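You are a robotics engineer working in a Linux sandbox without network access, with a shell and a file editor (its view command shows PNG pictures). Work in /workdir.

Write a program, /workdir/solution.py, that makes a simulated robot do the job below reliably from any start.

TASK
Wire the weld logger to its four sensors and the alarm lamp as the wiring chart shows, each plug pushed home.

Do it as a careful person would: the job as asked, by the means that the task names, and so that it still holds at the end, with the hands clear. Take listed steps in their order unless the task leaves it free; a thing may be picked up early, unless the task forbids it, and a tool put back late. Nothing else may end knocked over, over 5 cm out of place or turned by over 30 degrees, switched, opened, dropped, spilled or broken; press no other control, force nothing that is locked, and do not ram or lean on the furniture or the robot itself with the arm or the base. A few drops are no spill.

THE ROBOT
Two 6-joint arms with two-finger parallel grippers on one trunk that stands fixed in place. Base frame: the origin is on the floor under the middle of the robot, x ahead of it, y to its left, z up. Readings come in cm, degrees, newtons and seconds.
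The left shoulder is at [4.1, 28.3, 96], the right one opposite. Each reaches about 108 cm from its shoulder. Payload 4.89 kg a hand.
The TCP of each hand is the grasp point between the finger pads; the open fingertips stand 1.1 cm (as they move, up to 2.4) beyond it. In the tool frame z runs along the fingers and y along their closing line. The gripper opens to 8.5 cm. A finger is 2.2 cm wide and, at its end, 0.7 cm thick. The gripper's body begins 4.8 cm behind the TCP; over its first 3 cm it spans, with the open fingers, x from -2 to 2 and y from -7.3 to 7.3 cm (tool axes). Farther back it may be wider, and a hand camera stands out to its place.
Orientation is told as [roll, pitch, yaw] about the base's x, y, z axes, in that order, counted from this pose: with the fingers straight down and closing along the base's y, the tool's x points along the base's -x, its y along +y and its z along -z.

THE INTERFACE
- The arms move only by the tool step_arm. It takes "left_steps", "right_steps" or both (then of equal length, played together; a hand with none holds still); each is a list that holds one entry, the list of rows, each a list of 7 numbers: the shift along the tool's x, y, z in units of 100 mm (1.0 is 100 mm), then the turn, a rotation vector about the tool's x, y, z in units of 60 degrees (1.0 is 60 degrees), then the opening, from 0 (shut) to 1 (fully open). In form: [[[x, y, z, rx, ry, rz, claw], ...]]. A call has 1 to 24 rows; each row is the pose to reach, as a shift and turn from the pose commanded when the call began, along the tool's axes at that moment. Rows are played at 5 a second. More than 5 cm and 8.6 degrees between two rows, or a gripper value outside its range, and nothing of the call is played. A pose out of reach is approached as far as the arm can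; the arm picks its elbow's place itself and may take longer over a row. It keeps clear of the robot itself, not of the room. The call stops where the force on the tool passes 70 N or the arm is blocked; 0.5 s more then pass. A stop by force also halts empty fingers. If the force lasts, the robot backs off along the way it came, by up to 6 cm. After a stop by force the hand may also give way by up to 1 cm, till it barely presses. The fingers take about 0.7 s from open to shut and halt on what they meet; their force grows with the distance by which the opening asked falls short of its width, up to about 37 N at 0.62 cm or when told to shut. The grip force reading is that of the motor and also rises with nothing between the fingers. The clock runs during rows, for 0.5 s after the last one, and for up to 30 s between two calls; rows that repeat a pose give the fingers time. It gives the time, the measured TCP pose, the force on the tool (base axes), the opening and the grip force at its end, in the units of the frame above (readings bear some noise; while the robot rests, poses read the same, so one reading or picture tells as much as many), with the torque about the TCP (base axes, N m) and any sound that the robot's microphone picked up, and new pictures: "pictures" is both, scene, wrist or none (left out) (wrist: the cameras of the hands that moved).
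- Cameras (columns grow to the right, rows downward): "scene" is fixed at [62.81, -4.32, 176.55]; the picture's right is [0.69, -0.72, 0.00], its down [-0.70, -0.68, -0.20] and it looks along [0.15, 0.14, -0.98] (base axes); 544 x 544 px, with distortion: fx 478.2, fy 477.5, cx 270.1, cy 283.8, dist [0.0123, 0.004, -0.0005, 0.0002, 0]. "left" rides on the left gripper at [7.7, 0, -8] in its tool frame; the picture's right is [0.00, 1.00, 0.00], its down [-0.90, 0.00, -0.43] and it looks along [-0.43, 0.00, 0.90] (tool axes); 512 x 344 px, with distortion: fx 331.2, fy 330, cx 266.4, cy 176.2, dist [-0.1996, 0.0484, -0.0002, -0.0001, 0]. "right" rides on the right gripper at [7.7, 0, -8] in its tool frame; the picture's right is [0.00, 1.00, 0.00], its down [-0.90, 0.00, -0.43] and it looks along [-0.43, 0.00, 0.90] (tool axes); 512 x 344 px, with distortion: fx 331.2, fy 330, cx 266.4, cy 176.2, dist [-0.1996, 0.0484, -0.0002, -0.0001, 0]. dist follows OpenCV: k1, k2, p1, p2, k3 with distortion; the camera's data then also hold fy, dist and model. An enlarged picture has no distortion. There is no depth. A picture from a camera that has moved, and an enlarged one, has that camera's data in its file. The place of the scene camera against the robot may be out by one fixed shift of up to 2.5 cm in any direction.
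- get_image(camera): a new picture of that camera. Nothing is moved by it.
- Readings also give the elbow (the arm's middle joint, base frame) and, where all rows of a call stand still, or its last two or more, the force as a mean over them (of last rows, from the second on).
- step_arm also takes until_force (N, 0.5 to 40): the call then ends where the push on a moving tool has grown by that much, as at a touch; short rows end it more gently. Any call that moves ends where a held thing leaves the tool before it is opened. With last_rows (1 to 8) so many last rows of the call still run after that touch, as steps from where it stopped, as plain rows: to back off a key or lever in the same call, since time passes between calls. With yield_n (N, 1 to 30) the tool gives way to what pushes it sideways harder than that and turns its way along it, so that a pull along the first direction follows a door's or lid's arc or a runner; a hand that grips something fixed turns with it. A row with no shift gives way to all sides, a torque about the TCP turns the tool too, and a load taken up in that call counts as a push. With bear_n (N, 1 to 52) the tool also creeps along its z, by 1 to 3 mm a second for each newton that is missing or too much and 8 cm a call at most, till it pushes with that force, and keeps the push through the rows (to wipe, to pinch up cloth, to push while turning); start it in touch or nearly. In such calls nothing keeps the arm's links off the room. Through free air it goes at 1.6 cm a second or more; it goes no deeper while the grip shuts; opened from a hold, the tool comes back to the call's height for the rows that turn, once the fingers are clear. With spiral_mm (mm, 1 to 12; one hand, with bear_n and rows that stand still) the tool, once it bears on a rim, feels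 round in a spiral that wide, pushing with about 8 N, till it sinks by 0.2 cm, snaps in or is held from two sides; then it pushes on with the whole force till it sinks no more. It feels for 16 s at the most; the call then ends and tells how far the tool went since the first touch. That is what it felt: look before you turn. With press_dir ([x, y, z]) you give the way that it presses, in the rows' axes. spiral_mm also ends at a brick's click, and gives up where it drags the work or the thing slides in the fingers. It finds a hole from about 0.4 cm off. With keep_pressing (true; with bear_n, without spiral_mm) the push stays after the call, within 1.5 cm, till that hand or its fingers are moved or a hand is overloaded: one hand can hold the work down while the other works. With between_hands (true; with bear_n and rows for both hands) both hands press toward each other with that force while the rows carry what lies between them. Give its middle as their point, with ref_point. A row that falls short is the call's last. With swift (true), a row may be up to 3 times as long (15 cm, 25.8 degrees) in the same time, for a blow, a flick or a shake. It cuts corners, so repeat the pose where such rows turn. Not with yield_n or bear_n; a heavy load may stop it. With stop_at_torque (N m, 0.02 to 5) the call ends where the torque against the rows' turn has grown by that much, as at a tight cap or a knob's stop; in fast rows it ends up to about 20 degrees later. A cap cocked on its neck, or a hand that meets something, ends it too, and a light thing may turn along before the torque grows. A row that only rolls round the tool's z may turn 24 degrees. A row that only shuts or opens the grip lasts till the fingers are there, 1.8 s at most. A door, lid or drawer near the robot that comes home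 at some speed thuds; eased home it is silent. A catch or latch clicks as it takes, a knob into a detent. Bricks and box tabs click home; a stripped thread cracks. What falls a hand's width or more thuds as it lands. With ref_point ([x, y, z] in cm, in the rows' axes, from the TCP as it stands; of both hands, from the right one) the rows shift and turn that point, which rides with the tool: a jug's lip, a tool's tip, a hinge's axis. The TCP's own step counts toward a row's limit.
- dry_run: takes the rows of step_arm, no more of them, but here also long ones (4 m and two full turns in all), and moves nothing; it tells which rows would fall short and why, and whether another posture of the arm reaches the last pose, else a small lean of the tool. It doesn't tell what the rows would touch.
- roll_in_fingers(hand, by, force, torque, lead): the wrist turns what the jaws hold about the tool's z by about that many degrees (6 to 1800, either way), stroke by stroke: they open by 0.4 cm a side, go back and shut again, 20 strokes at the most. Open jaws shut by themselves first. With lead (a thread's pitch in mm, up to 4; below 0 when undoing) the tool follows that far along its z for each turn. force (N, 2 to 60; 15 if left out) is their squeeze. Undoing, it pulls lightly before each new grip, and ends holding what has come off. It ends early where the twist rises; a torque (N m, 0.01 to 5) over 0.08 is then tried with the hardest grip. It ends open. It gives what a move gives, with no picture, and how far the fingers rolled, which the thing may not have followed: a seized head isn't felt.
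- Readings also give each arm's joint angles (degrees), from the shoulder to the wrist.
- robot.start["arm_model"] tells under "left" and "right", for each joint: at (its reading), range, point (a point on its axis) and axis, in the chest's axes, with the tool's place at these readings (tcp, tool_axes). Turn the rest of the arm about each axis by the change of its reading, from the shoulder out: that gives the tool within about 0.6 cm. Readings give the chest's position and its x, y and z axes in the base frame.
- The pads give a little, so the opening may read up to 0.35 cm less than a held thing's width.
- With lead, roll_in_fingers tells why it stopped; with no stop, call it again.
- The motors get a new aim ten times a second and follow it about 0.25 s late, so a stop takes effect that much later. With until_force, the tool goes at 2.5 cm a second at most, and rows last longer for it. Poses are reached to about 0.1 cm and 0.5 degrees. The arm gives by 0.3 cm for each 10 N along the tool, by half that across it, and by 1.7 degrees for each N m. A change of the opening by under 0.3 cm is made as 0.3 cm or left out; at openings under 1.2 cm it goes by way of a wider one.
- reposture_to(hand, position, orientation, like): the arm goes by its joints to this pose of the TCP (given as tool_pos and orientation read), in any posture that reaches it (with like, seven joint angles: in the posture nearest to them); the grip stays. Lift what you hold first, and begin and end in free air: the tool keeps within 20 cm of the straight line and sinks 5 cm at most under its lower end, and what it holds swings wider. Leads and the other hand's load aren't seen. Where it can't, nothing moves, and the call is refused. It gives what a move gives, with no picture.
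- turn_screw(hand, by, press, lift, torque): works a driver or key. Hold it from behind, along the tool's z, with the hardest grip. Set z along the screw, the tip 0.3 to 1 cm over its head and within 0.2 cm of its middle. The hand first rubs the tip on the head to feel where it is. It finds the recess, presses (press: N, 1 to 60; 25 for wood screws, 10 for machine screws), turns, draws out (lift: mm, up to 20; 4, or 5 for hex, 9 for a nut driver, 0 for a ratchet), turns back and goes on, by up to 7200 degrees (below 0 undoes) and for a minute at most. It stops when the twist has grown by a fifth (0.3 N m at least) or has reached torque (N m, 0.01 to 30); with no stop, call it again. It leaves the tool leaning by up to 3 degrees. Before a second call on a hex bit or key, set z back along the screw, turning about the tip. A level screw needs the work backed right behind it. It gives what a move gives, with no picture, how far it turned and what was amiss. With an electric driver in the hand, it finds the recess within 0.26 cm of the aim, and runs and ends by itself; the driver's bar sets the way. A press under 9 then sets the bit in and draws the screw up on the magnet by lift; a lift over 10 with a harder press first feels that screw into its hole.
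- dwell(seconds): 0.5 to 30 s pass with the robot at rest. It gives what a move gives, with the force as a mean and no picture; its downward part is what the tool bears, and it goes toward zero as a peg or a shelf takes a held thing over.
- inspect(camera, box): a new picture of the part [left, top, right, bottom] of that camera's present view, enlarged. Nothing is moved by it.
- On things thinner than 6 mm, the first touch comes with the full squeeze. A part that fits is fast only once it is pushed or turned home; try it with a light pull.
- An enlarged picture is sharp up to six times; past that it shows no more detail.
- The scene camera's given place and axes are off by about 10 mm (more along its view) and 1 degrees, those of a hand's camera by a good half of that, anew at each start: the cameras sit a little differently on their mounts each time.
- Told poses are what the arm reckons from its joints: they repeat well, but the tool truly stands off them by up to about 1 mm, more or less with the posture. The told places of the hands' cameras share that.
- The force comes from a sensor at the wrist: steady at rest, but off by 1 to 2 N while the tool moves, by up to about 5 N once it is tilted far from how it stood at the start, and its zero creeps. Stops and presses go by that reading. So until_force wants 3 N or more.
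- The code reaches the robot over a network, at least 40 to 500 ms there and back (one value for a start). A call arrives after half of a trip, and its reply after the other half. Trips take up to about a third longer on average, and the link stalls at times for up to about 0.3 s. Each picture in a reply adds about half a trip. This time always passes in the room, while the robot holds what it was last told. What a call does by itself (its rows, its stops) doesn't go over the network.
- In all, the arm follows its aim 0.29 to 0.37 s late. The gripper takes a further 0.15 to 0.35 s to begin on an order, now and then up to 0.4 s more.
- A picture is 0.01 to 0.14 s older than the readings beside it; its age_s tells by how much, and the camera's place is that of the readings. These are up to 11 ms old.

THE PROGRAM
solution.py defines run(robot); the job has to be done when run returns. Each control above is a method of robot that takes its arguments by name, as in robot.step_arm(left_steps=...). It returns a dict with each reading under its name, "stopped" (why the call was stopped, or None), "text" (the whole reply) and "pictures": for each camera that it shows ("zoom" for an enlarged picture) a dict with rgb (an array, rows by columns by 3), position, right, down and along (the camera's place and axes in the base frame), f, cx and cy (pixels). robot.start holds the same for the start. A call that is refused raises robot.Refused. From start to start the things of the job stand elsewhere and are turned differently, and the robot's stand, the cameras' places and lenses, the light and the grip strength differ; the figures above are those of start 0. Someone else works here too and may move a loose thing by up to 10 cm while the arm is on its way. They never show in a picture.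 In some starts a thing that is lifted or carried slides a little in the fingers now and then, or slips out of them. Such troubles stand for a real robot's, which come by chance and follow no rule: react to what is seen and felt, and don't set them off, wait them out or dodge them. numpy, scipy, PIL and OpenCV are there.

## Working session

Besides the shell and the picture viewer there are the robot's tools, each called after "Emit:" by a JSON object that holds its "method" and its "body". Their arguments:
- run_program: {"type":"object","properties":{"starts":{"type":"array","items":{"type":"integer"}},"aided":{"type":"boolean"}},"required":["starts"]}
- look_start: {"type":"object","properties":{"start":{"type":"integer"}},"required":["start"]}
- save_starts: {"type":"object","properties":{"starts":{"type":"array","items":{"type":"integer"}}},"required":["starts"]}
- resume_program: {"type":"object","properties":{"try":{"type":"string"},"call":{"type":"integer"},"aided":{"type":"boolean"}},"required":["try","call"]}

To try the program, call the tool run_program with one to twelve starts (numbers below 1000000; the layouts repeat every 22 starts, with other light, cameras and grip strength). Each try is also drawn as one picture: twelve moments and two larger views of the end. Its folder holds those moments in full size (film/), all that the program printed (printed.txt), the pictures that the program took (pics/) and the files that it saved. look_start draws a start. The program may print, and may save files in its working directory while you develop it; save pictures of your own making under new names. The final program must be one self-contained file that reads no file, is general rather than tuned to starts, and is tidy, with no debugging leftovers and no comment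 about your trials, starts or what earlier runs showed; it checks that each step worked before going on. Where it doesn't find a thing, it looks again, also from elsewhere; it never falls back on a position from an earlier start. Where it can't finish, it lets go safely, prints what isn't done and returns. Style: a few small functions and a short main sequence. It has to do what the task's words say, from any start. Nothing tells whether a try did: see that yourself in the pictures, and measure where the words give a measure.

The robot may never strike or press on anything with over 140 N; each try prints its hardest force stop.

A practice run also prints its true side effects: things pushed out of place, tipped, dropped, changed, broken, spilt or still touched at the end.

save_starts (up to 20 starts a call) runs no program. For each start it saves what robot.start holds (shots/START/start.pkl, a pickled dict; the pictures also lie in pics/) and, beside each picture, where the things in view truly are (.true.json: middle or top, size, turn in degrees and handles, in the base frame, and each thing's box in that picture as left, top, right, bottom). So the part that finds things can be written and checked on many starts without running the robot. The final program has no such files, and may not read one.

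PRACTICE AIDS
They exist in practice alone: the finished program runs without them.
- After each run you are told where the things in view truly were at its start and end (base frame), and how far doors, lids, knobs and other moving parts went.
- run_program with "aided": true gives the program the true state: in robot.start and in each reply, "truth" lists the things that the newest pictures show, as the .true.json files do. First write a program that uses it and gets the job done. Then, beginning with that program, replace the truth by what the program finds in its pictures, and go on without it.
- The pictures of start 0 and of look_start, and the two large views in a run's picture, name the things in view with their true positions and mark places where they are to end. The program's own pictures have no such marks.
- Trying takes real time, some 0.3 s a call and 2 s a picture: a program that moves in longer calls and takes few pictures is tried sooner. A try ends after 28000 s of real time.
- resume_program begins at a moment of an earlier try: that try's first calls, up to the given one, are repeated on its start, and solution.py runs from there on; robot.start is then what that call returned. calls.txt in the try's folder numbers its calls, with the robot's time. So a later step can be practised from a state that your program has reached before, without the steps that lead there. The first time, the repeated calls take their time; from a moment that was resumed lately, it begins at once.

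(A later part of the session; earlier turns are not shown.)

```bash
cd /workdir; cat dev/p1_vision.py
```

```text
"""Wire the weld logger to its sensors and the alarm lamp. Lengths in cm, angles in degrees."""
from collections import namedtuple
from itertools import product

import cv2
import numpy as np
from scipy import ndimage
from scipy.optimize import least_squares
from scipy.spatial.transform import Rotation

# The wiring chart: lead, device, input of the logger.
CHART = [("green", "GAS FLOW", "A"), ("red", "CURRENT", "B"), ("blue", "VOLTAGE", "D"),
         ("white", "ALARM", "C"), ("yellow", "WIRE SPEED", "E")]

# The row of devices: each socket's distance to the left of the logger's middle.
SOCKETS = {"CURRENT": 36.5, "VOLTAGE": 27.0, "GAS FLOW": 17.5, "A": 8.0, "B": 4.0, "C": 0.0,
           "D": -4.0, "E": -8.0, "WIRE SPEED": -17.5, "ALARM": -27.0}
BENCH_DEPTH = 28.0
BENCH_Z, SOCKET_Z, RING_RADIUS = 74.0, 77.53, 0.57

# A plug, along its axis from its middle: boot, coloured barrel, metal nut, metal nose.
TAIL, SHOULDER, NUT, NOSE, TIP = -2.8, -1.6, 0.93, 1.9, 2.8
RADIUS, NOSE_RADIUS = 0.75, 0.45
LEAD_LENGTH, LEAD_Z = 57.0, 74.3

# Hues as (log red/green, log blue/green), counted from the hue of the bench top.
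HUES = {"red": (0.8, 0.11), "blue": (-0.4, 0.66), "green": (-0.72, -0.29),
        "yellow": (0.09, -0.82), "grey": (-0.07, 0.16)}

UP = np.array([0.0, 0.0, 1.0])
Plug = namedtuple("Plug", "colour centre axis score")


def unit(v):
    return v / np.linalg.norm(v, axis=-1, keepdims=True)


def heading(yaw, rise=0.0):
    yaw, rise = np.broadcast_arrays(np.radians(yaw), np.radians(rise))
    return np.stack([np.cos(yaw) * np.cos(rise), np.sin(yaw) * np.cos(rise), np.sin(rise)], -1)


def yaw_of(v):
    return np.degrees(np.arctan2(v[1], v[0]))


def ramp(x, low, high):
    return np.clip((x - low) / (high - low), 0, 1)


def grid(*ranges):
    return np.stack(np.meshgrid(*ranges, indexing="ij"), -1).reshape(-1, len(ranges))


# ---------------------------------------------------------------- pictures

class View:
    """A picture with its camera, whose told place and axes `mount` corrects.

    `pads` are the corners of the finger pads, which must not be taken for anything else."""

    def __init__(self, picture, mount=np.zeros(6), bench_hue=None, pads=()):
        self.picture, self.bench_hue, self.pads, self.layers = picture, bench_hue, pads, {}
        told = np.array([picture["right"], picture["down"], picture["along"]], float)
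        self.origin = picture["position"] + mount[:3] @ told
        self.axes = Rotation.from_rotvec(mount[3:], degrees=True).as_matrix() @ told
        self.focal = np.array([picture["f"], picture.get("fy", picture["f"])])
        self.middle = np.array([picture["cx"], picture["cy"]])
        self.dist = picture.get("dist", np.zeros(5))

    def project(self, points):
        q = (points - self.origin) @ self.axes.T
        x, y = np.clip(np.moveaxis(q[..., :2] / np.maximum(q[..., 2:], 0.1), -1, 0), -1.5, 1.5)
        k1, k2, p1, p2, k3 = self.dist
        r = x * x + y * y
        gain = 1 + r * (k1 + r * (k2 + r * k3))
        bent = np.stack([x * gain + 2 * p1 * x * y + p2 * (r + 2 * x * x),
                         y * gain + 2 * p2 * x * y + p1 * (r + 2 * y * y)], -1)
        return bent * self.focal + self.middle

    def pixels_per_cm(self):
        return self.focal[0] / (self.origin[2] - BENCH_Z)

    def sees(self, points, margin=8):
        pixel, size = self.project(points), np.array(self.picture["rgb"].shape[1::-1])
        return ((pixel > margin) & (pixel < size - margin)).all(-1)

    def sample(self, name, points, outside=0.0):
        """The values of a layer where the points appear."""
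        pixel = self.project(points)
        return ndimage.map_coordinates(self.layer(name), [pixel[..., 1], pixel[..., 0]],
                                       order=1, cval=outside)

    def layer(self, name):
        if name not in self.layers:
            self.layers[name] = self.make_layer(name).astype(np.float32)
        return self.layers[name]

    def make_layer(self, name):
        rgb = self.picture["rgb"].astype(np.float32)
        if name == "light":
            return np.log(rgb.mean(2) + 15)
        if name in ("redness", "blueness"):
            log = np.log(cv2.GaussianBlur(rgb, (0, 0), 0.8) + 8)
            return log[..., 0 if name == "redness" else 2] - log[..., 1]
        if name.startswith("soft "):
            return cv2.GaussianBlur(self.layer(name[5:]), (0, 0), 0.12 * self.pixels_per_cm())
        if name == "open":
            mask = np.ones(rgb.shape[:2], np.uint8)
            for corners in self.pads:
                cv2.fillConvexPoly(mask, cv2.convexHull(self.project(corners).astype(np.int32)), 0)
            return mask
        hue = np.dstack([self.layer("redness"), self.layer("blueness")]) - self.bench_hue
        if name == "bench":
            return ramp(np.linalg.norm(hue, axis=2), 0.11, 0.05)
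        if name == "shine":
            weight = self.layer("bench") ** 2 + 1e-4
            blur = lambda image: ndimage.uniform_filter(ndimage.uniform_filter(image, 41), 41)
            return self.layer("light") - blur(weight * self.layer("light")) / blur(weight)
        if name == "clutter":
            return np.max([self.layer(n) for n in ("red", "blue", "green", "yellow", "metal")], 0)
        if name == "bulk":
            size = int(0.9 * self.pixels_per_cm()) | 1
            disc = cv2.getStructuringElement(cv2.MORPH_ELLIPSE, (size, size))
            return cv2.morphologyEx(self.layer("clutter"), cv2.MORPH_OPEN, disc)
        if name == "metal":
            return self.layer("grey") * ramp(self.layer("shine"), -0.8, -0.55)
        if name == "white":
            return self.layer("grey") * ramp(self.layer("shine"), -0.1, 0.12)
        share = hue @ HUES[name] / np.dot(HUES[name], HUES[name])
        astray = np.abs(hue @ unit(np.array([HUES[name][1], -HUES[name][0]])))
        if name == "grey":
            return (ramp(share, 0.2, 0.75) * ramp(share, 2.6, 1.9) * ramp(astray, 0.16, 0.08)
                    * self.layer("open"))
        return ramp(share, 0.3, 0.75) * ramp(astray / np.maximum(share, 0.3), 0.45, 0.3)


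# ---------------------------------------------------------------- the row of sockets

class Row:
    """The row of devices: `middle` is the logger's middle socket, `inward` points into it."""

    def __init__(self, x, y, yaw):
        self.pose, self.middle = np.array([x, y, yaw]), np.array([x, y, SOCKET_Z])
        self.yaw, self.inward, self.left = yaw, heading(yaw), heading(yaw + 90)

    def socket(self, name):
        return self.middle + SOCKETS[name] * self.left

    def point(self, before, left, z):
        return self.middle - before * self.inward + left * self.left + (z - SOCKET_Z) * UP

    def local(self, points):
        """Distance before the front faces, distance to the left, height."""
        d = points - self.middle
        return -d @ self.inward, d @ self.left, points[..., 2]


def ring_score(view, centres, left, spokes=16):
    """How well a socket's thin bright ring shows round each centre."""
    ridges = []
    for angle in np.arange(spokes) * 2 * np.pi / spokes:
        spoke = RING_RADIUS * (np.cos(angle) * left + np.sin(angle) * UP)
        inner, ring, outer = (view.sample("light", centres + k * spoke, 9) for k in (0.55, 1, 1.45))
        ridges.append(np.minimum(ring - np.maximum(inner, outer), 0.5))
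    return np.sort(ridges, 0)[:spokes * 3 // 4].mean(0)


def guess_row(views):
    """The rough place of the row that puts the most sockets on rings, and its score."""
    xs, ys = np.arange(72, 102, 0.12), np.arange(-70, 70, 0.12)
    points = grid(xs, ys, [SOCKET_Z])
    evidence = 0
    for view in views:
        score, seen = np.zeros(len(points)), view.sees(points)
        score[seen] = ring_score(view, points[seen], heading(90), 12)
        score = np.clip(score, 0, 0.12).reshape(len(xs), len(ys))
        evidence = evidence + ndimage.gaussian_filter(ndimage.maximum_filter(score, (9, 11)), 3)
    places, best = grid(np.arange(74, 100, 0.3), np.arange(-30, 25, 0.3)), (0, None)
    for yaw in np.arange(-10, 10.1, 1.0):
        spots = places[:, None] + np.outer(list(SOCKETS.values()), heading(yaw + 90)[:2])
        index = ((spots - (xs[0], ys[0])) / 0.12).T
        total = ndimage.map_coordinates(evidence, index, order=0).sum(0)
        if total.max() > best[0]:
            best = total.max(), Row(*places[total.argmax()], yaw)
    return best


def find_ring(view, guess, left, reach):
    """The centre of the ring near a guess, in the plane of the face, or None."""
    if not view.sees(guess, 12):
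        return None
    for span, step, blur in ((reach, 0.06, 1), (0.09, 0.015, 1.5)):
        steps = np.arange(-span, span + 1e-6, step)
        centres = guess + grid(steps, steps) @ np.array([left, UP])
        score = ring_score(view, centres, left, 24).reshape(len(steps), -1)
        score = ndimage.gaussian_filter(score, blur)
        guess = centres[score.argmax()]
    return guess if score.max() > 0.045 else None


def adjust(pictures, row, mounts, reach):
    """Fit the row's place and the hand cameras' mounts to the rings in (side, picture) pairs."""
    sightings = []
    for side, picture in pictures:
        view = View(picture, mounts[side])
        rings = {name: find_ring(view, row.socket(name), row.left, reach) for name in SOCKETS}
        rings = {name: ring for name, ring in rings.items() if ring is not None}
        if rings:
            points = np.array(list(rings.values()))
            scale = np.linalg.norm(points - view.origin, axis=1)[:, None] / view.focal
            sightings.append((side, picture, list(rings), view.project(points), scale))

    def unpack(x):
        return Row(*x[:3]), dict(zip(mounts, x[3:].reshape(-1, 6)))

    def misses(x):
        row, mounts = unpack(x)
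        return np.vstack([np.zeros((0, 2))] + [
            (View(picture, mounts[side]).project(np.array([row.socket(n) for n in names])) - pixels)
            * scale for side, picture, names, pixels, scale in sightings])

    fit = least_squares(lambda x: np.r_[misses(x).ravel() / 0.04, x[3:] / 1.0],
                        np.concatenate([row.pose, *mounts.values()]), loss="soft_l1")
    return *unpack(fit.x), np.linalg.norm(misses(fit.x), axis=1)


# ---------------------------------------------------------------- plugs

def plug_probes():
    """Points (along, across, toward the camera) that a plug's parts cover or leave free."""
    def flanks(stations, across):
        return [(s, side * t, 0) for s in stations for t in across for side in (-1, 1)]

    def arcs(stations):
        return [(s, RADIUS * np.sin(a), RADIUS * np.cos(a)) for s in stations for a in (-0.7, 0, 0.7)]

    barrel, nut, near = (-1.3, -0.6, 0.1, 0.7), (1.3, 1.65), np.array([0.07, 0.22])
    return [np.array(points) for points in (
        flanks(barrel, RADIUS - near) + arcs([-1.2, -0.4, *(NUT - near)]) + flanks([-2, -2.6], [0.15]),
        flanks(nut, RADIUS - near) + arcs(NUT + near) + flanks(TIP - near, [0.1, 0.35]),
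        flanks(barrel, RADIUS + near) + flanks([-2.3, -2.8], [0.68]),
        flanks(nut, RADIUS + near) + flanks([2.6], NOSE_RADIUS + near) + flanks(TIP + near, [0.1, 0.3]))]


PROBES = plug_probes()


def facing(view, centres, axes):
    """For each plug the directions along it, across it, and toward the camera."""
    across = unit(np.cross(view.origin - centres, axes))
    return np.stack([axes, across, np.cross(axes, across)], 1)


def plug_score(view, colour, centres, axes):
    """How well a plug of this colour shows at each pose, up to 1."""
    sight, frames = view.origin - centres, facing(view, centres, axes)
    body, head, by_body, by_head = (centres[:, None] + probes @ frames for probes in PROBES)
    rim = -np.sign((sight * axes).sum(1))[:, None, None] * NOSE_RADIUS * 0.85 * frames[:, None, 2]
    head[:, -8:] += rim
    by_head[:, -8:] += rim
    body, by_body = view.sample(colour, body).mean(1), view.sample(colour, by_body).mean(1)
    head, by_head = view.sample("metal", head).mean(1), view.sample("metal", by_head).mean(1)
    return (body - 0.7 * by_body).clip(0) * (0.3 + 0.7 * (head - 0.7 * by_head))


def fit_plug(view, colour, centre, yaw):
    """Refine the place and heading of a plug that lies on the bench."""
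    pose, steps = np.r_[centre, yaw], np.linspace(-1, 1, 5)
    for k in range(5):
        poses = pose + grid(0.6 * steps, 0.6 * steps, [0], 12 * steps) / 2 ** k
        score = plug_score(view, colour, poses[:, :3], heading(poses[:, 3]))
        pose = poses[score.argmax()]
    return Plug(colour, pose[:3], heading(pose[3]), score.max())


def distinct(plugs):
    """The best of the plugs that stand for the same one."""
    kept = []
    for plug in sorted(plugs, key=lambda p: -p.score):
        if all(axis_gap(plug, other) > 1.0 for other in kept):
            kept.append(plug)
    return kept


def axis_gap(a, b):
    along = np.linspace(-1.3, 1.7, 7)[:, None]
    ends = (a.centre + along * a.axis)[:, None] - (b.centre + along * b.axis)
    return np.linalg.norm(ends[..., :2], axis=2).min()


def find_plugs(view, colour, row, least):
    """The plugs of one colour that lie on the bench before the devices and score at least so well."""
    befores, lefts = np.arange(0.4, BENCH_DEPTH + 1, 0.2), np.arange(-60, 70, 0.2)
    spots = grid(befores, lefts)
    points = row.point(spots[:, :1], spots[:, 1:], BENCH_Z + RADIUS)
    cover = view.sample(colour, points).reshape(len(befores), -1) > 0.5
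    depth = ndimage.distance_transform_edt(cover).ravel() * 0.2
    found, turns = [], grid([-0.8, 0, 0.8], np.arange(0, 360, 15))
    for _ in range(14):
        if depth.max() < 0.55:
            break
        seed = points[depth.argmax()]
        depth[np.linalg.norm(points - seed, axis=1) < 1.1] = 0
        axes = heading(turns[:, 1])
        centres = seed + turns[:, :1] * axes
        score = plug_score(view, colour, centres, axes)
        ahead = axes @ axes[score.argmax()] > 0
        for k in (score.argmax(), np.where(ahead, -1, score).argmax()):
            if score[k] > 0.12:
                found.append(fit_plug(view, colour, centres[k], turns[k, 1]))
    return distinct(p for p in found if p.score > least)


def plug_outline():
    """Lines (along, across, toward the camera) that show as edges from behind and above a plug."""
    def rim(station, radius, low, high):
        angle = np.radians(np.linspace(low, high, 7))
        return np.c_[np.full(7, station), radius * np.sin(angle), radius * np.cos(angle)]

    half = np.array([rim(-2.86, 0.31, 80, 130), np.linspace((-2.7, 0.32, 0), (-2.1, 0.42, 0), 7),
                     rim(-1.5, 0.73, 85, 125), np.linspace((-1.2, 0.71, 0), (0.8, 0.69, 0), 7),
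                     rim(0.9, 0.71, 5, 65), rim(1.75, 0.74, 5, 75), rim(2.66, 0.5, 5, 75)])
    return np.concatenate([half, half * (1, -1, 1)])


OUTLINE = plug_outline()


def fit_outline(view, guess, directions, spans, counts):
    """Move a plug along three directions, and raise its tip, till its outline lies on edges."""
    pose, spans = np.zeros(4), np.array(spans, float)
    scale = view.focal[0] / np.linalg.norm(guess.centre - view.origin)
    for blur in (0.07, 0.04, 0.025, 0.025):
        poses = pose + grid(*(np.linspace(-span, span, count) for span, count in zip(spans, counts)))
        centres, axes = guess.centre + poses[:, :3] @ directions, heading(yaw_of(guess.axis), poses[:, 3])
        pixels = view.project(centres[:, None, None] + OUTLINE @ facing(view, centres, axes)[:, None])
        normals = unit(np.gradient(pixels, axis=2))[..., ::-1] * (1, -1) * blur * scale
        image = cv2.GaussianBlur(np.log(view.picture["rgb"] + np.float32(15)), (0, 0), 0.7 * blur * scale)
        inner, outer = (cv2.remap(image, np.float32(pixels + k * normals).reshape(len(poses), -1, 2), None,
                                  cv2.INTER_LINEAR, borderMode=cv2.BORDER_REPLICATE) for k in (-1, 1))
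        score = np.sqrt(np.linalg.norm(inner - outer, axis=2)).mean(1)
        best = score.argmax()
        pose, spans, counts = poses[best], spans * 2.4 / np.array(counts), (7, 7, 5, 7)
    return Plug(guess.colour, centres[best], axes[best], score[best])


# ---------------------------------------------------------------- leads

def follow_lead(views, row, colour, start, direction, length, passed=np.zeros((0, 3))):
    """The course of a lead over the bench, as points half a cm apart, from about a start.

    Raised stretches show elsewhere in each view, so the nearest view counts as far as it goes."""
    views = sorted(views, key=lambda view: abs((view.origin - start) @ row.left))
    offsets, turns = np.linspace(-0.8, 0.8, 9), np.array([-20, -10, -4, 0, 4, 10, 20])
    paths = (np.r_[start[:2], LEAD_Z] + offsets[:, None] * np.cross(UP, direction))[:, None]
    yaws, scores, best = np.full(9, yaw_of(direction)), -offsets ** 2, (0, paths[4])
    for _ in range(int(2 * length)):
        parent, turn = grid(np.arange(len(paths)), turns).T
        yaws = yaws[parent] + turn
        points = paths[parent, -1] + 0.5 * heading(yaws)
        before = row.local(points)[0]
        gaps = [np.linalg.norm(old - points[:, None], axis=2) for old in (paths[parent, :-3], passed)]
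        worth = np.where(np.hstack(gaps).min(1, initial=9) > 0.8, 1, 0.3) * (abs(before - BENCH_DEPTH / 2) < 13.7)
        cover = np.select([view.sees(points, 3) for view in views],
                          [view.sample("soft " + colour, points) for view in views])
        scores = scores[parent] + cover * worth - 0.3 - (turn / 45) ** 2
        order = np.argsort(-scores)
        first = np.unique(np.c_[points[:, :2] // 0.2, yaws // 10][order], axis=0, return_index=True)[1]
        keep = order[np.sort(first)[:120]]
        paths = np.concatenate([paths[parent[keep]], points[keep, None]], 1)
        yaws, scores = yaws[keep], scores[keep]
        if scores[0] > best[0]:
            best = scores[0], paths[0]
        if scores[0] < best[0] - 5:
            break
    return best[1]
```

```bash
cd /workdir; cat dev/p2_hand.py dev/p3_plan.py
```

```text
# ---------------------------------------------------------------- hands

FINGERS_DOWN = np.diag([-1.0, 1.0, -1.0])
FULL_OPENING = 8.5
TCP_TO_WRIST, WRIST_OFFSET, ARM_LENGTH = 24.2, 10.0, 79.5


def tool_axes(angles):
    """Columns x, y, z of the tool for (yaw, forward tilt of the fingers, sideways lean)."""
    yaw, tilt, lean = angles
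    return Rotation.from_euler("yxz", [-tilt, lean, yaw], degrees=True).as_matrix() @ FINGERS_DOWN


def fingertip(opening):
    """How far the fingertips stand beyond the TCP: they swing on links."""
    return np.sqrt(5.75 ** 2 - (opening / 2 - 0.55) ** 2) - 3.36


class Hand:
    """One arm with its gripper and camera."""

    def __init__(self, robot, side):
        self.robot, self.side, self.sign = robot, side, 1 if side == "left" else -1
        self.mount, self.bench_hue, self.opening = np.zeros(6), None, FULL_OPENING
        self.angles, self.heard, self.other = np.zeros(3), "", None
        self.read(robot.start)
        self.first_pose = self.place, self.axes

    def read(self, reply):
        self.heard += "".join(line for line in reply["text"].splitlines() if "heard" in line)
        self.place = np.array(reply[self.side + "_tool_pos"], float)
        self.force = np.array(reply[self.side + "_force"], float)
        self.width = reply[self.side + "_width"]
        turn = Rotation.from_euler("xyz", reply[self.side + "_orientation"], degrees=True)
        self.axes = turn.as_matrix() @ FINGERS_DOWN
        pitch, lean, yaw = turn.as_euler("yxz", degrees=True)
        yaw += 360 * round((self.angles[0] - yaw) / 360)
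        self.angles = np.array([yaw, -pitch, lean])

    def path(self, stops, step):
        """Poses, a row apart, on straight lines through (place, angles) stops."""
        poses, last = [], np.r_[self.place, self.angles]
        for place, angles in stops:
            goal = np.r_[place, angles]
            count = max(np.linalg.norm((goal - last)[:3]) / step, np.abs(goal - last)[3:].sum() / 7.5)
            poses += [np.split(pose, 2) for pose in np.linspace(last, goal, int(count) + 2)[1:]]
            last = goal
        return poses

    def row(self, place, angles):
        turn = Rotation.from_matrix(self.axes.T @ tool_axes(angles)).as_rotvec(degrees=True)
        shift = (place - self.place) @ self.axes
        return [*(shift / 10).tolist(), *(turn / 60).tolist(), self.opening / FULL_OPENING]

    def move(self, *stops, step=4.0, settle=1, other_to=None, **options):
        """Go through the stops, while the other hand may go to one too; False if stopped."""
        paths = {self: self.path(stops, step)}
        if other_to:
            paths[self.other] = self.other.path([other_to], 4.0)
        length = max(map(len, paths.values())) + settle
        for first in range(0, length, 24):
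            steps = {}
            for hand, poses in paths.items():
                poses = (poses + poses[-1:] * length)[first:min(first + 24, length)]
                steps[hand.side + "_steps"] = [[hand.row(*pose) for pose in poses]]
                hand.angles = poses[-1][1]
            try:
                reply = self.robot.step_arm(**steps, **options)
            except self.robot.Refused:  # the arm fell behind its path
                reply = {**self.robot.dwell(seconds=0.5), "stopped": True}
            self.read(reply)
            self.other.read(reply)
            if reply["stopped"]:
                return False
        return True

    def shift(self, *shifts, **options):
        return self.move(*((self.place + by, self.angles) for by in shifts), **options)

    def grip(self, opening):
        self.opening = float(opening)
        self.shift(0, settle=5)

    def reach_to_spare(self, place, angles):
        """By how much the arm could reach farther than this pose with its elbow still bent."""
        shoulder = np.add(self.robot.start["chest position"],
                          self.robot.start["arm_model"][self.side]["point"][0])
        fingers = tool_axes(angles)[:, 2]
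        wrist = place - fingers * TCP_TO_WRIST - shoulder
        wrist -= unit(np.cross(fingers, np.cross(UP, wrist))) * WRIST_OFFSET
        return ARM_LENGTH - np.linalg.norm(wrist)

    def wrist_yaw(self, yaw):
        """The yaw nearest to the given one that the wrist allows."""
        return self.sign * np.clip((self.sign * yaw + 192) % 360 - 192, -165, 140)

    def view(self):
        picture = self.robot.get_image(camera=self.side)["pictures"][self.side]
        pad = grid([-1.3, 1.3], np.add([-0.1, 1.2], self.width / 2), np.add([-4, 0.2], fingertip(self.width)))
        pads = [self.place + pad * (1, side, 1) @ self.axes.T for side in (-1, 1)]
        return View(picture, self.mount, self.bench_hue, pads)

    def enlarged(self, point):
        """An enlarged view round a point."""
        picture, (place, axes) = self.robot.start["pictures"][self.side], self.first_pose
        pixel = View(picture, self.mount).project(place + axes @ ((point - self.place) @ self.axes))
        size, half = np.array(picture["rgb"].shape[1::-1]), np.array([120, 90])
        pixel = np.clip(pixel, half, size - half).astype(int)
        reply = self.robot.inspect(camera=self.side, box=np.r_[pixel - half, pixel + half].tolist())
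        return View(reply["pictures"]["zoom"], self.mount, self.bench_hue)


# ---------------------------------------------------------------- ways to hold a plug

# `widths` are the limits of what the gripper reads if the hold is good; `target` is the socket, if the
# plug can go to one; `lead` is the course from the plug to the fingers, if they hold its lead.
Hold = namedtuple("Hold", "cost hand plug place angles opening widths target lead", defaults=[None, None])
ON_BARREL, ON_ENDS, ON_LEAD = (1.35, 1.65), (3.95, 4.85), (0.15, 0.95)
TILT = 12.0


def gripper_points(opening):
    """Points on the outside of the fingers, their links, the body and the camera (tool frame)."""
    gap, tip = opening / 2, fingertip(opening)
    outline = np.array([(1.1, gap + 0.7, tip), (1.2, gap + 1.4, tip - 0.8), (1.3, gap + 1.6, tip - 3.6),
                        (1.5, gap + 3.25, tip - 5), (2.0, 4.9 + gap / 2, -5.0),
                        (2.0, 6.25 + gap / 4, -7.3), (3.8, 3.8, -9.0)])
    pad = grid([1.1], [gap + 0.1], tip - np.arange(0, 4.0))
    outline = np.vstack([outline, (outline[1:] + outline[:-1]) / 2, pad])
    sides = grid([-1, 0, 1], [-1, 1], [1])
    camera = grid([5.5, 7.7, 9.9], [-2, 0, 2], [-6])
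    return np.vstack([(outline[:, None] * sides).reshape(-1, 3), camera])


def device_clearance(row, points):
    before, left, z = row.local(points)
    top = BENCH_Z + np.where(np.abs(left) < 12, 9.0, 8.0)
    beside = np.maximum(left - 40.5, -31.5 - left)
    housings = np.max([before, z - top, beside], 0)
    fittings = np.max([before + 1.2, z - BENCH_Z - 14, beside, 13 - np.abs(left)], 0)
    return min(housings.min(), fittings.min())


def plug_spine(plug):
    return plug.centre + np.linspace(-1.6, 1.9, 6)[:, None] * plug.axis


def crowding(row, place, angles, opening, others):
    """A cost for how near the gripper comes to the devices and to the spines of other plugs."""
    points = place + gripper_points(opening) @ tool_axes(angles).T
    if device_clearance(row, points) < 0.2:
        return np.inf
    points = np.vstack([points + k * UP for k in (0, 0.7, 1.4)])
    gap = np.linalg.norm(points[:, None] - others, axis=2).min(initial=9) - RADIUS
    return 12 * max(0.17 - gap, 0)


def patch(plug, along, across):
    """Points on the bench beside a plug, between the given limits."""
    spots = grid(np.linspace(*along, 9), np.linspace(*across, 5))
    return plug.centre - 0.15 * UP + spots @ np.array([plug.axis, np.cross(UP, plug.axis)])


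def litter(view, row, points):
    """A cost for the leads, and more so the plugs, that cover these points of the bench."""
    before = row.local(points)[0]
    cover = view.sample("clutter", points) + 3 * view.sample("bulk", points)
    return (cover * (before > 0.4) * (before < BENCH_DEPTH - 0.3)).mean()


def overlaid(view, plug, low, high):
    """How much of a stretch of a plug another lead covers; on its metal a white one doesn't show."""
    stations = np.arange(low, high, 0.15)
    points = plug.centre + 0.7 * UP + stations[:, None] * plug.axis
    cover = [view.sample(colour, points) * (colour != "white" or stations < NUT - 0.3)
             for colour, _, _ in CHART if colour != plug.colour]
    return np.max(cover, 0).sum() * 0.15


def seat_pose(row, socket, held, tilt):
    """The tool's pose that puts a plug home whose middle is at `held` in the tool frame."""
    angles = np.array([row.yaw, tilt, 0.0])
    return row.socket(socket) - NOSE * row.inward - tool_axes(angles) @ held, angles


def best_socket(hand, row, sockets, tilt):
    """The cost and name of the best socket within reach; with none, the plug is only moved."""
    spare = {name: hand.reach_to_spare(*seat_pose(row, name, [-0.3, 0, 1.9], tilt)) for name in sockets}
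    return min(((cost + max(3 - spare[name], 0) / 4, name) for name, cost in sockets.items()
                if spare[name] > 0), default=(4.5, None))


def side_holds(hand, view, row, plug, others, sockets):
    """Ways to take a plug across its barrel, upright or leaning away from something."""
    yaw, across = hand.wrist_yaw(yaw_of(plug.axis)), np.cross(UP, plug.axis)
    skew = np.degrees(np.arccos(min(heading(yaw) @ plug.axis, 1)))
    for tilt, lean in ((TILT, 0), (4, -7), (4, 7), (4, -13), (4, 13)) if skew < 16 else ():
        angles = np.array([yaw, tilt, lean])
        axes, plugging = tool_axes(angles), best_socket(hand, row, sockets, tilt)
        margins = [(1.1, 1.1)] if lean else list(product((1.1, 1.55), repeat=2))
        for along, (left, right) in product((-1.4, -0.8, -0.3, 0.3, 1.4), margins):
            place = plug.centre + along * plug.axis + (left - right) / 2 * across
            lowest = place[2] + (gripper_points(left + right) @ axes[2]).min()
            place += (BENCH_Z + 0.03 - lowest) / axes[2, 2] * axes[:, 2]
            if hand.reach_to_spare(place + 4 * UP, angles) < 0:
                continue
            cost, target = plugging if along < 0.5 else (4.0, None)
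            cost += crowding(row, place, angles, left + right, others) + skew / 10 + abs(lean) / 9
            cost += 0.5 * (along + 0.3) ** 2 * (along < 0.5) + 0.3 * (3.1 - left - right)
            stretch = (along - 1.2, along + 1.2)
            cost += 8 * overlaid(view, plug, *stretch)
            for side, inner in ((1, left), (-1, right)):
                cost += 6 * litter(view, row, patch(plug, stretch, (side * 0.98, side * (inner + 0.1))))
                cost += (2 + abs(lean) / 3) * litter(
                    view, row, patch(plug, stretch, (side * inner, side * (inner + 0.8))))
            yield Hold(cost, hand, plug, place, angles, left + right, ON_BARREL, target)


def end_holds(hand, view, row, plug, others):
    """Ways to pinch a plug between its tip and its shoulder, one finger riding over the boot.

    This needs no room beside the plug, but serves only to lay it elsewhere."""
    length, opening, across = TIP - SHOULDER, 6.4, np.cross(UP, plug.axis)
    for side, tilt, offset in product((1, -1), (8, 16), (0, -0.3, 0.3, -0.65, 0.65)):
        angles = np.array([hand.wrist_yaw(yaw_of(plug.axis) - 90 * side), tilt, -7 * side])
        shoulder = plug.centre + SHOULDER * plug.axis + offset * across + 0.35 * UP
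        place = shoulder - tool_axes(angles) @ (0, -side * (length + 0.1) / 2, fingertip(length))
        if abs(heading(angles[0]) @ plug.axis) > 0.02 or hand.reach_to_spare(place + 4 * UP, angles) < 0:
            continue
        cost = 3.4 + abs(offset) + tilt / 20 + abs(angles[0]) / 300
        cost += crowding(row, place, angles, opening, others)
        cost += 6 * overlaid(view, plug, -3.6, -1.4) + 2 * overlaid(view, plug, -1.4, TIP)
        cost += litter(view, row, patch(plug, (TIP + 0.3, TIP + 2), (offset - 1.1, offset + 1.1)))
        yield Hold(cost, hand, plug, place, angles, opening, ON_ENDS)


def lead_holds(hand, views, row, plug, course, others, first=2):
    """Ways to take a plug by its lead, whose course begins at its tail, to draw it elsewhere."""
    opening = 2.0
    for k, side in product(range(first, min(len(course) - 2, 80), 2), (1, -1)):
        piece = plug._replace(centre=course[k], axis=unit(course[k - 2] - course[k + 2]))
        angles = np.array([hand.wrist_yaw(yaw_of(side * piece.axis)), 0, 0])
        place = np.r_[course[k, :2], BENCH_Z - 0.05 + fingertip(opening)]
        if abs(heading(angles[0]) @ piece.axis) < 0.98 or hand.reach_to_spare(place + 4 * UP, angles) < 0:
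            continue
        view = min(views, key=lambda view: np.linalg.norm(view.origin - place))
        cost = 2.7 + k / 12 + abs(angles[0]) / 300 + crowding(row, place, angles, opening, others)
        cost += 4 * (1 - view.sample(plug.colour, course[k - 2:k + 3]).mean())
        cost += 9 * sum(litter(view, row, patch(piece, (-1.8, 1.8), (0.45 * s, 1.9 * s))) for s in (1, -1))
        yield Hold(cost, hand, plug, place, angles, opening, ON_LEAD, None, course[:k + 1])
```

```bash
cd /workdir; cat dev/p4_job.py
```

```text
# ---------------------------------------------------------------- looking

# Where the two hands look from: before the row, the left hand's and the right hand's way left.
VIEWPOINTS = [(17, 21, -17), (13, 13, -25), (20, 40, -36), (13, 29, -9), (27, 21, -17)]


class Job:
    """What is known of the bench: the row, the plugs that are home, and the holds tried."""

    def __init__(self, robot):
        self.hands = left, right = Hand(robot, "left"), Hand(robot, "right")
        left.other, right.other = right, left
        self.row, self.home, self.tried, self.views = None, {}, [], []

    def open_sockets(self, colour):
        return [name for lead, *ends in CHART for name in ends if lead == colour and name not in self.home]

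    def seated_plug(self, name):
        return Plug(self.home[name], self.row.socket(name) - NOSE * self.row.inward, self.row.inward, 1)

    def parked(self, hand):
        return (58.0, 42.0 * hand.sign + (self.row.middle[1] if self.row else 0), 104.0), np.zeros(3)

    def move_both(self, hand, stop, other_stop):
        """Bring both hands, open, to their stops; one that is in the other's way goes first."""
        hand.opening = hand.other.opening = FULL_OPENING
        for mover, goal, other_goal in ((hand.other, other_stop, stop), (hand, stop, other_stop)):
            if np.linalg.norm(mover.place - other_goal[0]) < 20:
                mover.move(goal, settle=0)
        hand.move(stop, settle=2, other_to=other_stop)

    def move_alone(self, hand, place, angles):
        self.move_both(hand, (place, angles), self.parked(hand.other))


def find_row(job):
    """Find the sockets, and learn from them how each hand's camera truly sits."""
    pictures = []
    for x, y in ((72, 19), (76, 26), (68, 16)):
        job.move_both(job.hands[0], *(((x, y * hand.sign - 4, 90), (0, 22, 0)) for hand in job.hands))
        pictures += [(hand.side, hand.view().picture) for hand in job.hands]
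        score, job.row = guess_row([View(picture) for _, picture in pictures[-2:]])
        if score > 0.35:
            break
    for hand in job.hands:
        for before, left, z, yaw, tilt in ((9, 24, 85, 0, 22), (7, 24, 87, 40, 15), (6, 15, 86, 0, 3),
                                           (8, 12, 87, -40, 18), (10, 4, 85, 0, 28)):
            place = job.row.point(before, left * hand.sign + 2, z)
            job.move_alone(hand, place, (job.row.yaw + yaw * hand.sign, tilt, 0))
            pictures.append((hand.side, hand.view().picture))
    mounts = {hand.side: hand.mount for hand in job.hands}
    for reach in (1.8, 0.5):
        job.row, mounts, misses = adjust(pictures, job.row, mounts, reach)
    for hand in job.hands:
        hand.mount = mounts[hand.side]
    return (misses < 0.1).sum() >= 25


def loose_plugs(job, view):
    """The plugs in a view that lie on the bench and still have a socket to go to."""
    plugs = []
    for colour, _, _ in CHART:
        seated = [job.seated_plug(name).centre for name, lead in job.home.items() if lead == colour]
        least = 0.33 if seated or colour == "white" else 0.22
        for plug in find_plugs(view, colour, job.row, least) if len(seated) < 2 else ():
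            sight = unit(plug.centre - view.origin)
            if all(np.linalg.norm(np.cross(centre - view.origin, sight)) > 1.5 for centre in seated):
                plugs.append(plug)
    return plugs


def bench_view(job, hand):
    """A view from above the bench; the first one tells what hue the bench has in this camera."""
    view = hand.view()
    if hand.bench_hue is None:
        spots = grid(np.arange(8, 26, 0.5), np.arange(-15, 15, 0.5) + 19 * hand.sign)
        points = job.row.point(spots[:, :1], spots[:, 1:], BENCH_Z)
        hue = [np.median(view.sample(name, points)) for name in ("redness", "blueness")]
        view.bench_hue = hand.bench_hue = np.array(hue)
    return view


def survey(job, viewpoints):
    """Look over the bench with both hands: the loose plugs, each with the view that shows it best."""
    shown, job.views, angles = {}, [], (job.row.yaw, -4, 0)
    for before, *lefts in viewpoints:
        job.move_both(job.hands[0], *((job.row.point(before, aside, 103), angles) for aside in lefts))
        job.views += [bench_view(job, hand) for hand in job.hands]
        for view in job.views[-2:]:
            for plug in loose_plugs(job, view):
                aside = abs((plug.centre - view.origin) @ job.row.left)
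                plug = plug._replace(score=plug.score - aside / 300)
                shown[plug.score] = plug, view
        plugs = []
        for colour, _, _ in CHART:
            own = distinct(plug for plug, _ in shown.values() if plug.colour == colour)
            plugs += own[:len(job.open_sockets(colour))]
        if sum(plug.score > 0.28 for plug in plugs) + len(job.home) == len(SOCKETS):
            break
    return [shown[plug.score] for plug in plugs]


def look_at_seats(job, tolerance):
    """Strike off the plugs that have left their sockets; those that stand out or askew."""
    row, offsets = job.row, {}
    ways = np.array([-row.inward, row.left, UP])
    for hand, left, names in ((job.hands[0], 32, ("CURRENT", "VOLTAGE")), (job.hands[0], 12, ("GAS FLOW", "A")),
                              (job.hands[1], -2, "BCDE"), (job.hands[1], -22, ("WIRE SPEED", "ALARM"))):
        job.move_alone(hand, row.point(5, left, 89), (row.yaw, 8, 0))
        for name in filter(job.home.get, names):
            plug = job.seated_plug(name)
            view = hand.enlarged(plug.centre)
            seen = fit_outline(view, plug, ways, (0.6, 0.2, 0, 0), (25, 9, 1, 1))
            if seen.score < 0.3 or find_ring(view, row.socket(name), row.left, 0.3) is not None:
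                del job.home[name]
            else:
                offsets[hand, name] = ways[:2] @ (seen.centre - plug.centre)
    usual_out, usual_aside = np.median(list(offsets.values()) or [(0, 0)], 0)
    return [seat for seat, (out, aside) in offsets.items()
            if max(out - usual_out, abs(aside - usual_aside)) > tolerance]


# ---------------------------------------------------------------- choosing

def socket_costs(job, plug, loose):
    """A cost for each socket that the plug may go to.

    Its lead would hang over what lies before the socket, and drags its other end if it goes nose first."""
    row = job.row
    before, left, _ = row.local(np.reshape([other.centre for other in loose], (-1, 3)))
    costs, names = {}, job.open_sockets(plug.colour)
    for name in names:
        beneath = (1.2 * ramp(before, 16, 8) + 4 * ramp(before, 9, 6)) * ramp(abs(left - SOCKETS[name]), 11, 7)
        forward = ((row.socket(name) - plug.centre) @ row.left) * (plug.axis @ row.left)
        costs[name] = beneath.sum() + (len(names) - 1) * 4 * ramp(forward, -5, 10)
    return costs


def repeat_cost(job, hold):
    """Holds like those that have failed at this spot cost more."""
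    return sum(1 + (old.widths == hold.widths) + 2 * (np.linalg.norm(old.place - hold.place) < 0.4)
               for old in job.tried if old.plug.colour == hold.plug.colour
               and np.linalg.norm(old.plug.centre - hold.plug.centre) < 1.2)


def cheapest(job, holds):
    holds = [hold._replace(cost=hold.cost + repeat_cost(job, hold)) for hold in holds if hold.cost < np.inf]
    return min(holds, key=lambda hold: hold.cost, default=None)


def obstacles(job, loose):
    """The spines of the loose plugs, of those that are home, and of their leads' first stretch."""
    seated = [job.seated_plug(name) for name in job.home]
    leads = [plug._replace(centre=plug.centre - 3 * plug.axis) for plug in seated]
    return np.reshape([plug_spine(plug) for plug in loose + seated + leads], (-1, 3))


def plug_holds(job, hands, plug, view, loose):
    """All ways to take the plug itself."""
    loose = [other for other in loose if axis_gap(other, plug) > 1.0]
    others, sockets = obstacles(job, loose), socket_costs(job, plug, loose)
    sockets = {name: cost - min(sockets.values()) for name, cost in sockets.items()}
    doubt = 6 * ramp(plug.score, 0.35, 0.15)
    return [hold._replace(cost=hold.cost + doubt) for hand in hands
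            for hold in (*side_holds(hand, view, job.row, plug, others, sockets),
                         *end_holds(hand, view, job.row, plug, others))]


def holds_along(job, plug, course, loose):
    others = obstacles(job, loose)
    return [hold for hand in job.hands for hold in lead_holds(hand, job.views, job.row, plug, course, others)]


def lead_cover(job, colour, before):
    """The points of a line along the bench that this lead covers."""
    points = job.row.point(before, np.arange(-60, 70, 0.2)[:, None], LEAD_Z)
    return points[np.max([view.sample("soft " + colour, points) for view in job.views], 0) > 0.6]


def lost_end(job, name):
    """Follow the lead from a socket to where it ends or hangs over the edge: the course from there back."""
    row, colour = job.row, job.home[name]
    tail = row.socket(name) + (TAIL - NOSE) * row.inward
    eye = min((view.origin for view in job.views), key=lambda eye: abs((eye - tail) @ row.left))
    start = eye + (tail - eye) * (eye[2] - LEAD_Z) / (eye[2] - SOCKET_Z)
    course = follow_lead(job.views, row, colour, start, -row.inward, LEAD_LENGTH + 8)
    if row.local(course[-1])[0] > BENCH_DEPTH - 1.5:
        for point in lead_cover(job, colour, BENCH_DEPTH - 1):
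            if np.linalg.norm(course - point, axis=1).min() > 1.2:
                back = follow_lead(job.views, row, colour, point, row.inward, 40, course)
                return (back if len(back) > 8 else course)[::-1]
    return course[::-1]


def lead_of(job, plug):
    """The course of a plug's lead from its tail; it is surest followed from the end that is home."""
    tail = plug.centre + TAIL * plug.axis
    for name in (name for name, colour in job.home.items() if colour == plug.colour):
        course = lost_end(job, name)
        gaps = np.linalg.norm(course[:24] - plug.centre, axis=1)
        if gaps.min() < 1.5:
            return course[gaps.argmin() + 5:]
    return follow_lead(job.views, job.row, plug.colour, tail, -plug.axis, 42)


def best_hold(job, plug, view, loose):
    """The cheapest way to move this plug on, or None."""
    holds = plug_holds(job, job.hands, plug, view, loose)
    if not (best := cheapest(job, holds)) or best.cost > 2.8:
        best = cheapest(job, holds + holds_along(job, plug, lead_of(job, plug), loose))
    return best


def hold_on_lost(job, name, loose):
    """The cheapest way to get at the unseen plug whose lead comes from this socket, or None."""
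    row, course = job.row, lost_end(job, name)
    if len(course) < 12:
        return None
    plug = Plug(job.home[name], course[0] + 0.45 * UP, unit(course[0] - course[4]), 0)
    if row.local(course[0])[0] < BENCH_DEPTH - 1.5:
        return cheapest(job, holds_along(job, plug, course[6:], loose + [plug]))
    hand = min(job.hands, key=lambda hand: abs(course[0, 1] - 25 * hand.sign))
    depth = max(LEAD_LENGTH - len(course) / 2 - 13, 5)
    place = row.point(BENCH_DEPTH + 1.5, row.local(course[0] + 2 * plug.axis)[1], BENCH_Z - depth)
    return cheapest(job, (Hold(4 + abs(out), hand, plug, place - out * row.inward, np.array([row.yaw, 50, 0]),
                               FULL_OPENING, ON_LEAD) for out in (0, 1.8, -1.8)))


def risk(job, plug):
    """How much can go wrong while a plug waits: it may get shut in, or its lead go over the edge."""
    before = job.row.local(plug.centre)[0]
    total = 5 * ramp(before, 8, 4) + ramp(before, 20, 0) * 4 + 3 * ramp(before, 17, 26)
    if len(job.open_sockets(plug.colour)) == 2:
        total += 1.7 * sum(len(lead_cover(job, plug.colour, BENCH_DEPTH - gap)) > 0 for gap in (0.8, 2.3, 4, 6))
    return total


def choose(job, sightings):
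    """The hold to try next: cheap ones, and those on plugs at risk, go first."""
    def urgency(hold):
        hung_over = min(socket_costs(job, hold.plug, loose).values()) if hold.target else 0
        return hold.cost + hung_over - risk(job, hold.plug)

    loose = [plug for plug, _ in sightings]
    holds = [best_hold(job, plug, view, loose) for plug, view in sightings]
    holds += [hold_on_lost(job, name, loose) for name, colour in job.home.items()
              if job.open_sockets(colour) and all(plug.colour != colour for plug in loose)]
    return min(filter(None, holds), key=urgency, default=None)


def view_from_above(job, hold, point):
    for tilt in (0, 10, 20):
        angles = np.array([hold.angles[0], tilt, hold.angles[2] / 2])
        place = point - tool_axes(angles) @ (2, 0, 16)
        if hold.hand.reach_to_spare(place, angles) > 0:
            break
    job.move_alone(hold.hand, place, angles)
    return hold.hand.view()


def look_at_plug(job, hold, loose):
    """Look at the plug from just above, and plan the hold anew from that picture."""
    plug, view = hold.plug, view_from_above(job, hold, hold.plug.centre)
    seen = loose_plugs(job, view)
    near = [p for p in seen if p.colour == plug.colour and np.linalg.norm(p.centre - plug.centre) < 3]
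    if not near:
        return None
    plug = min(near, key=lambda p: np.linalg.norm(p.centre - plug.centre) - 2 * p.score)
    others = [p for p in seen if p.score > 0.5 and view.sees(p.centre, 20)]
    others += [p for p in loose if all(axis_gap(p, q) > 1.0 for q in others + [hold.plug])]
    return cheapest(job, plug_holds(job, [hold.hand], plug, view, others))


def look_at_lead(job, hold, loose):
    """Look at the lead from just above, and plan the hold anew from that picture."""
    view, k = view_from_above(job, hold, hold.lead[-1]), max(len(hold.lead) - 8, 0)
    way = unit(hold.lead[k + 2] - hold.lead[k])
    course = np.vstack([hold.lead[:k], follow_lead([view], job.row, hold.plug.colour, hold.lead[k], way, 9)])
    return cheapest(job, lead_holds(hold.hand, [view], job.row, hold.plug, course, obstacles(job, loose), k + 2))


def drawn_along(hold, shifts):
    """How far the plug goes for each shift of the hand: a long lead only pulls."""
    if hold.lead is None:
        return shifts
    length, gaps = len(hold.lead) / 2 - TAIL, (hold.place + shifts - hold.plug.centre) * (1, 1, 0)
    pulled = unit(gaps) * (np.linalg.norm(gaps, axis=1, keepdims=True) - length).clip(0)
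    return shifts + (pulled - shifts) * ramp(length, 5, 10)


def free_spot(job, hold):
    """The hand's shift that brings the plug to a near spot with room all round."""
    row, plug = job.row, hold.plug
    spots = grid(np.arange(7.5, BENCH_DEPTH - 2, 0.7), np.arange(-24, 24.1, 0.7) + row.local(hold.place)[1])
    shifts = row.point(spots[:, :1], spots[:, 1:], hold.place[2]) - hold.place
    moves = drawn_along(hold, shifts)
    before, left, _ = row.local(plug.centre + moves)
    cost = 0.12 * np.linalg.norm(shifts, axis=1) + (abs(before - 14) - 4).clip(0) ** 2 / 6
    for weight, along, across in ((8, (-2.8, 3), (-1, 1)), (10, (-1.8, 1.2), (-2.2, 2.2)), (3, (-4, 4), (-3, 3))):
        points = patch(plug, along, across) + moves[:, None]
        clutter = np.max([view.sample("clutter", points) for view in job.views], 0)
        cost += weight * np.where(row.local(points)[0] > 0.4, clutter, 0.3).mean(1)
    for name, colour in job.home.items():
        cost += 3 * ramp(before, 13, 8) * ramp(abs(left - SOCKETS[name]), 7, 3)
        if colour == plug.colour:
            slack = LEAD_LENGTH - 5 - (0 if hold.lead is None else len(hold.lead) / 2)
            cost += 2 * (np.linalg.norm(spots - (4.7, SOCKETS[name]), axis=1) - slack).clip(0)
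    sockets = dict.fromkeys(job.open_sockets(plug.colour), 0)
    takers = [hand for hand in job.hands if best_socket(hand, row, sockets, TILT)[1]]
    for k in cost.argsort():
        above, angles = plug.centre + moves[k] + 6 * UP, (yaw_of(plug.axis), TILT, 0)
        if (hold.hand.reach_to_spare(hold.place + shifts[k] + 4 * UP, hold.angles) > 0
                and any(hand.reach_to_spare(above, angles) > 1.5 for hand in takers)):
            return shifts[k]
    return np.zeros(3)


# ---------------------------------------------------------------- handling

def has_plug(hand):
    return hand.width > 0.7


def has_anything(hand):
    return hand.width > ON_LEAD[0]


def let_go(hand, back=np.zeros(3)):
    hand.grip(hand.width + 1)
    hand.shift(3 * UP + 0.15 * back, (91 - hand.place[2]) * UP + back, step=2.2, settle=0)


def take(hold):
    """Come down on the plug and grip it: the hold as it came to be, or None."""
    hand, fingers = hold.hand, tool_axes(hold.angles)[:, 2]
    way = unit(fingers - hold.plug.axis * (fingers @ hold.plug.axis))
    hand.opening = hold.opening
    hand.move((hold.place - 10 * way, hold.angles), (hold.place - 6 * way, hold.angles), step=2.5)
    if hand.move((hold.place - 1.6 * way, hold.angles), step=0.7, settle=2, until_force=4.5):
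        hand.move((hold.place, hold.angles), step=0.2, until_force=3.5)
    if (hold.place - hand.place) @ way < 0.7:
        hand.grip(0)
        if hold.widths[0] < hand.width < hold.widths[1]:
            return hold._replace(place=hand.place)
        hand.grip(hold.opening)
    hand.shift(-4 * way, -14 * way, step=2, settle=0)
    return None


def carry(job, hand, place, angles, height):
    """Take a plug over the leads and clear of the devices; False if it snags or slips out."""
    def clear_of_row(point):
        return np.r_[(point - job.row.inward * max(8 - job.row.local(point)[0], 0))[:2], BENCH_Z + height]

    stops = (clear_of_row(hand.place), hand.angles), (clear_of_row(place), angles), (place, angles)
    return hand.move(*stops, step=3, settle=2, until_force=4.5) and has_anything(hand)


def lay_down(job, hold, shift):
    """Put the held plug down as it lay, by `shift` from where it was taken."""
    hand, place = hold.hand, hold.place + shift
    if has_anything(hand):
        carry(job, hand, place + 1.5 * UP, hold.angles, max(6.5, hand.place[2] - BENCH_Z))
    if has_anything(hand):
        hand.shift((place[2] - hand.place[2]) * UP, step=0.3, until_force=3.5)
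    let_go(hand)


def fish(job, hold):
    """Take a lead that hangs over the edge low down, and lay its plug on the bench."""
    hand, row = hold.hand, job.row
    outside = hold.place - 9 * row.inward
    above = np.r_[outside[:2], BENCH_Z + 20]
    job.move_alone(hand, above, hold.angles)
    if hand.move((outside, hold.angles), (hold.place, hold.angles), step=1, until_force=6):
        hand.grip(0)
    if not ON_LEAD[0] < hand.width < ON_BARREL[1]:
        hand.grip(FULL_OPENING)
    axis = row.left * hand.sign
    angles = np.array([yaw_of(-axis), TILT, 0])
    hand.move((outside, hold.angles), (above, hold.angles), (above, angles), step=3)
    if hand.width < ON_BARREL[1]:
        plug = hold.plug._replace(centre=hold.plug.centre + 12 * row.inward, axis=axis)
        hold = hold._replace(plug=plug, place=plug.centre - 7 * axis + 4 * UP, angles=angles)
        lay_down(job, hold, free_spot(job, hold))


def seen_in_hand(hand, guess, face):
    """The plug as it truly lies in the fingers; a tip that rests on the face tells its distance."""
    view = hand.enlarged(guess.centre)
    sight, across = unit(guess.centre - view.origin), hand.axes[:, 1]
    directions = np.array([np.cross(sight, across), sight, across])
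    seen = fit_outline(view, guess, directions, (1.6, 1.5, 0.15, 24), (33, 11, 3, 13))
    gap = (face - seen.centre - TIP * seen.axis) @ guess.axis
    return seen._replace(centre=seen.centre + sight * gap / (sight @ guess.axis) * (abs(gap) < 0.4))


def push_home(hand, row, place, angles):
    """Push the held plug straight in, firmly; True if it snaps home."""
    hand.heard = ""
    hand.move((place + 1.5 * row.inward, angles), step=0.16, settle=0, until_force=22)
    return "snap" in hand.heard and has_plug(hand)


def plug_in(job, hold, held):
    """Bring the plug, held just before its socket, home; after a miss, see how it lies and aim anew."""
    hand, row, socket = hold.hand, job.row, job.row.socket(hold.target)
    tilt, missed = hold.angles[1], False
    for _ in range(4):
        guess = hold.plug._replace(centre=hand.place + hand.axes @ held, axis=row.inward)
        seen = seen_in_hand(hand, guess, socket)
        off = seen.centre + TIP * seen.axis - guess.centre - TIP * guess.axis
        rise = np.degrees(np.arcsin(seen.axis[2]))
        if missed or abs(off[2]) > 0.25 or abs(rise) > 4 or np.linalg.norm(off) > 0.7:
            held, tilt = held + (seen.centre - guess.centre) @ hand.axes * (1, 0, 1), tilt - rise
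        place, angles = seat_pose(row, hold.target, held, np.clip(tilt, -2, 35))
        if seen.score < 0.45 or not has_plug(hand) or not -8 < tilt < 40:
            return False
        hand.move((place - 1.7 * row.inward, angles), step=0.4, settle=2)
        if push_home(hand, row, place, angles):
            return True
        missed = True
    return False


def wire(job, hold):
    """Take the held plug to its socket and plug it in, or else lay it down again."""
    hand, row = hold.hand, job.row
    held = (hold.plug.centre - hold.place) @ tool_axes(hold.angles) * (1, 0, 1)
    place, angles = seat_pose(row, hold.target, held, hold.angles[1])
    if not carry(job, hand, place - 2.6 * row.inward, angles, 9.5):
        lay_down(job, hold, 0)
    elif plug_in(job, hold, held):
        job.home[hold.target] = hold.plug.colour
        let_go(hand, -4 * row.inward)
    else:
        lay_down(job, hold, free_spot(job, hold))


def press_again(job, hand, name):
    """Grip a plug that stands out of its socket, and push it home."""
    plug, row = job.seated_plug(name), job.row
    place, angles = seat_pose(row, name, np.array([-0.2, 0, 1.9]), TILT)
    job.move_alone(hand, place + 12 * UP, angles)
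    if take(Hold(0, hand, plug, place - 0.3 * row.inward, angles, 2.7, ON_BARREL)):
        push_home(hand, row, place, angles)
        let_go(hand, -4 * row.inward)


def advance(job):
    """Find a loose plug and plug it in, or else move it to where it can be taken well."""
    for viewpoints in (VIEWPOINTS[:2], VIEWPOINTS[2:]):
        sightings = survey(job, viewpoints)
        if rough := choose(job, sightings):
            break
    else:
        return False
    if rough.place[2] < BENCH_Z:
        job.tried.append(rough)
        fish(job, rough)
        return True
    look = look_at_plug if rough.lead is None else look_at_lead
    hold = look(job, rough, [plug for plug, _ in sightings])
    worse = hold and hold.cost > rough.cost + 2.5 and not repeat_cost(job, hold)
    job.tried.append(rough if worse else hold or rough)
    if hold and not worse and (hold := take(hold)):
        if hold.target:
            wire(job, hold)
        else:
            lay_down(job, hold, free_spot(job, hold))
    return True


def wire_all(job):
    """Plug in what is loose and press home what stands out; the sockets where a plug still does."""
    standing_out = []
    for tolerance in (0.06, 0.12, 0.14, 0.14):
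        for hand, name in standing_out:
            press_again(job, hand, name)
        while len(job.home) < len(SOCKETS) and len(job.tried) < 45 and advance(job):
            pass
        standing_out = look_at_seats(job, tolerance)
        if len(job.home) == len(SOCKETS) and not standing_out:
            break
    return [name for _, name in standing_out]


def run(robot):
    job = Job(robot)
    doubtful = wire_all(job) if find_row(job) else []
    job.move_alone(job.hands[0], *job.parked(job.hands[0]))
    for name in SOCKETS:
        if name not in job.home or name in doubtful:
            print("Not done: no plug is seen to be home in", name)
```

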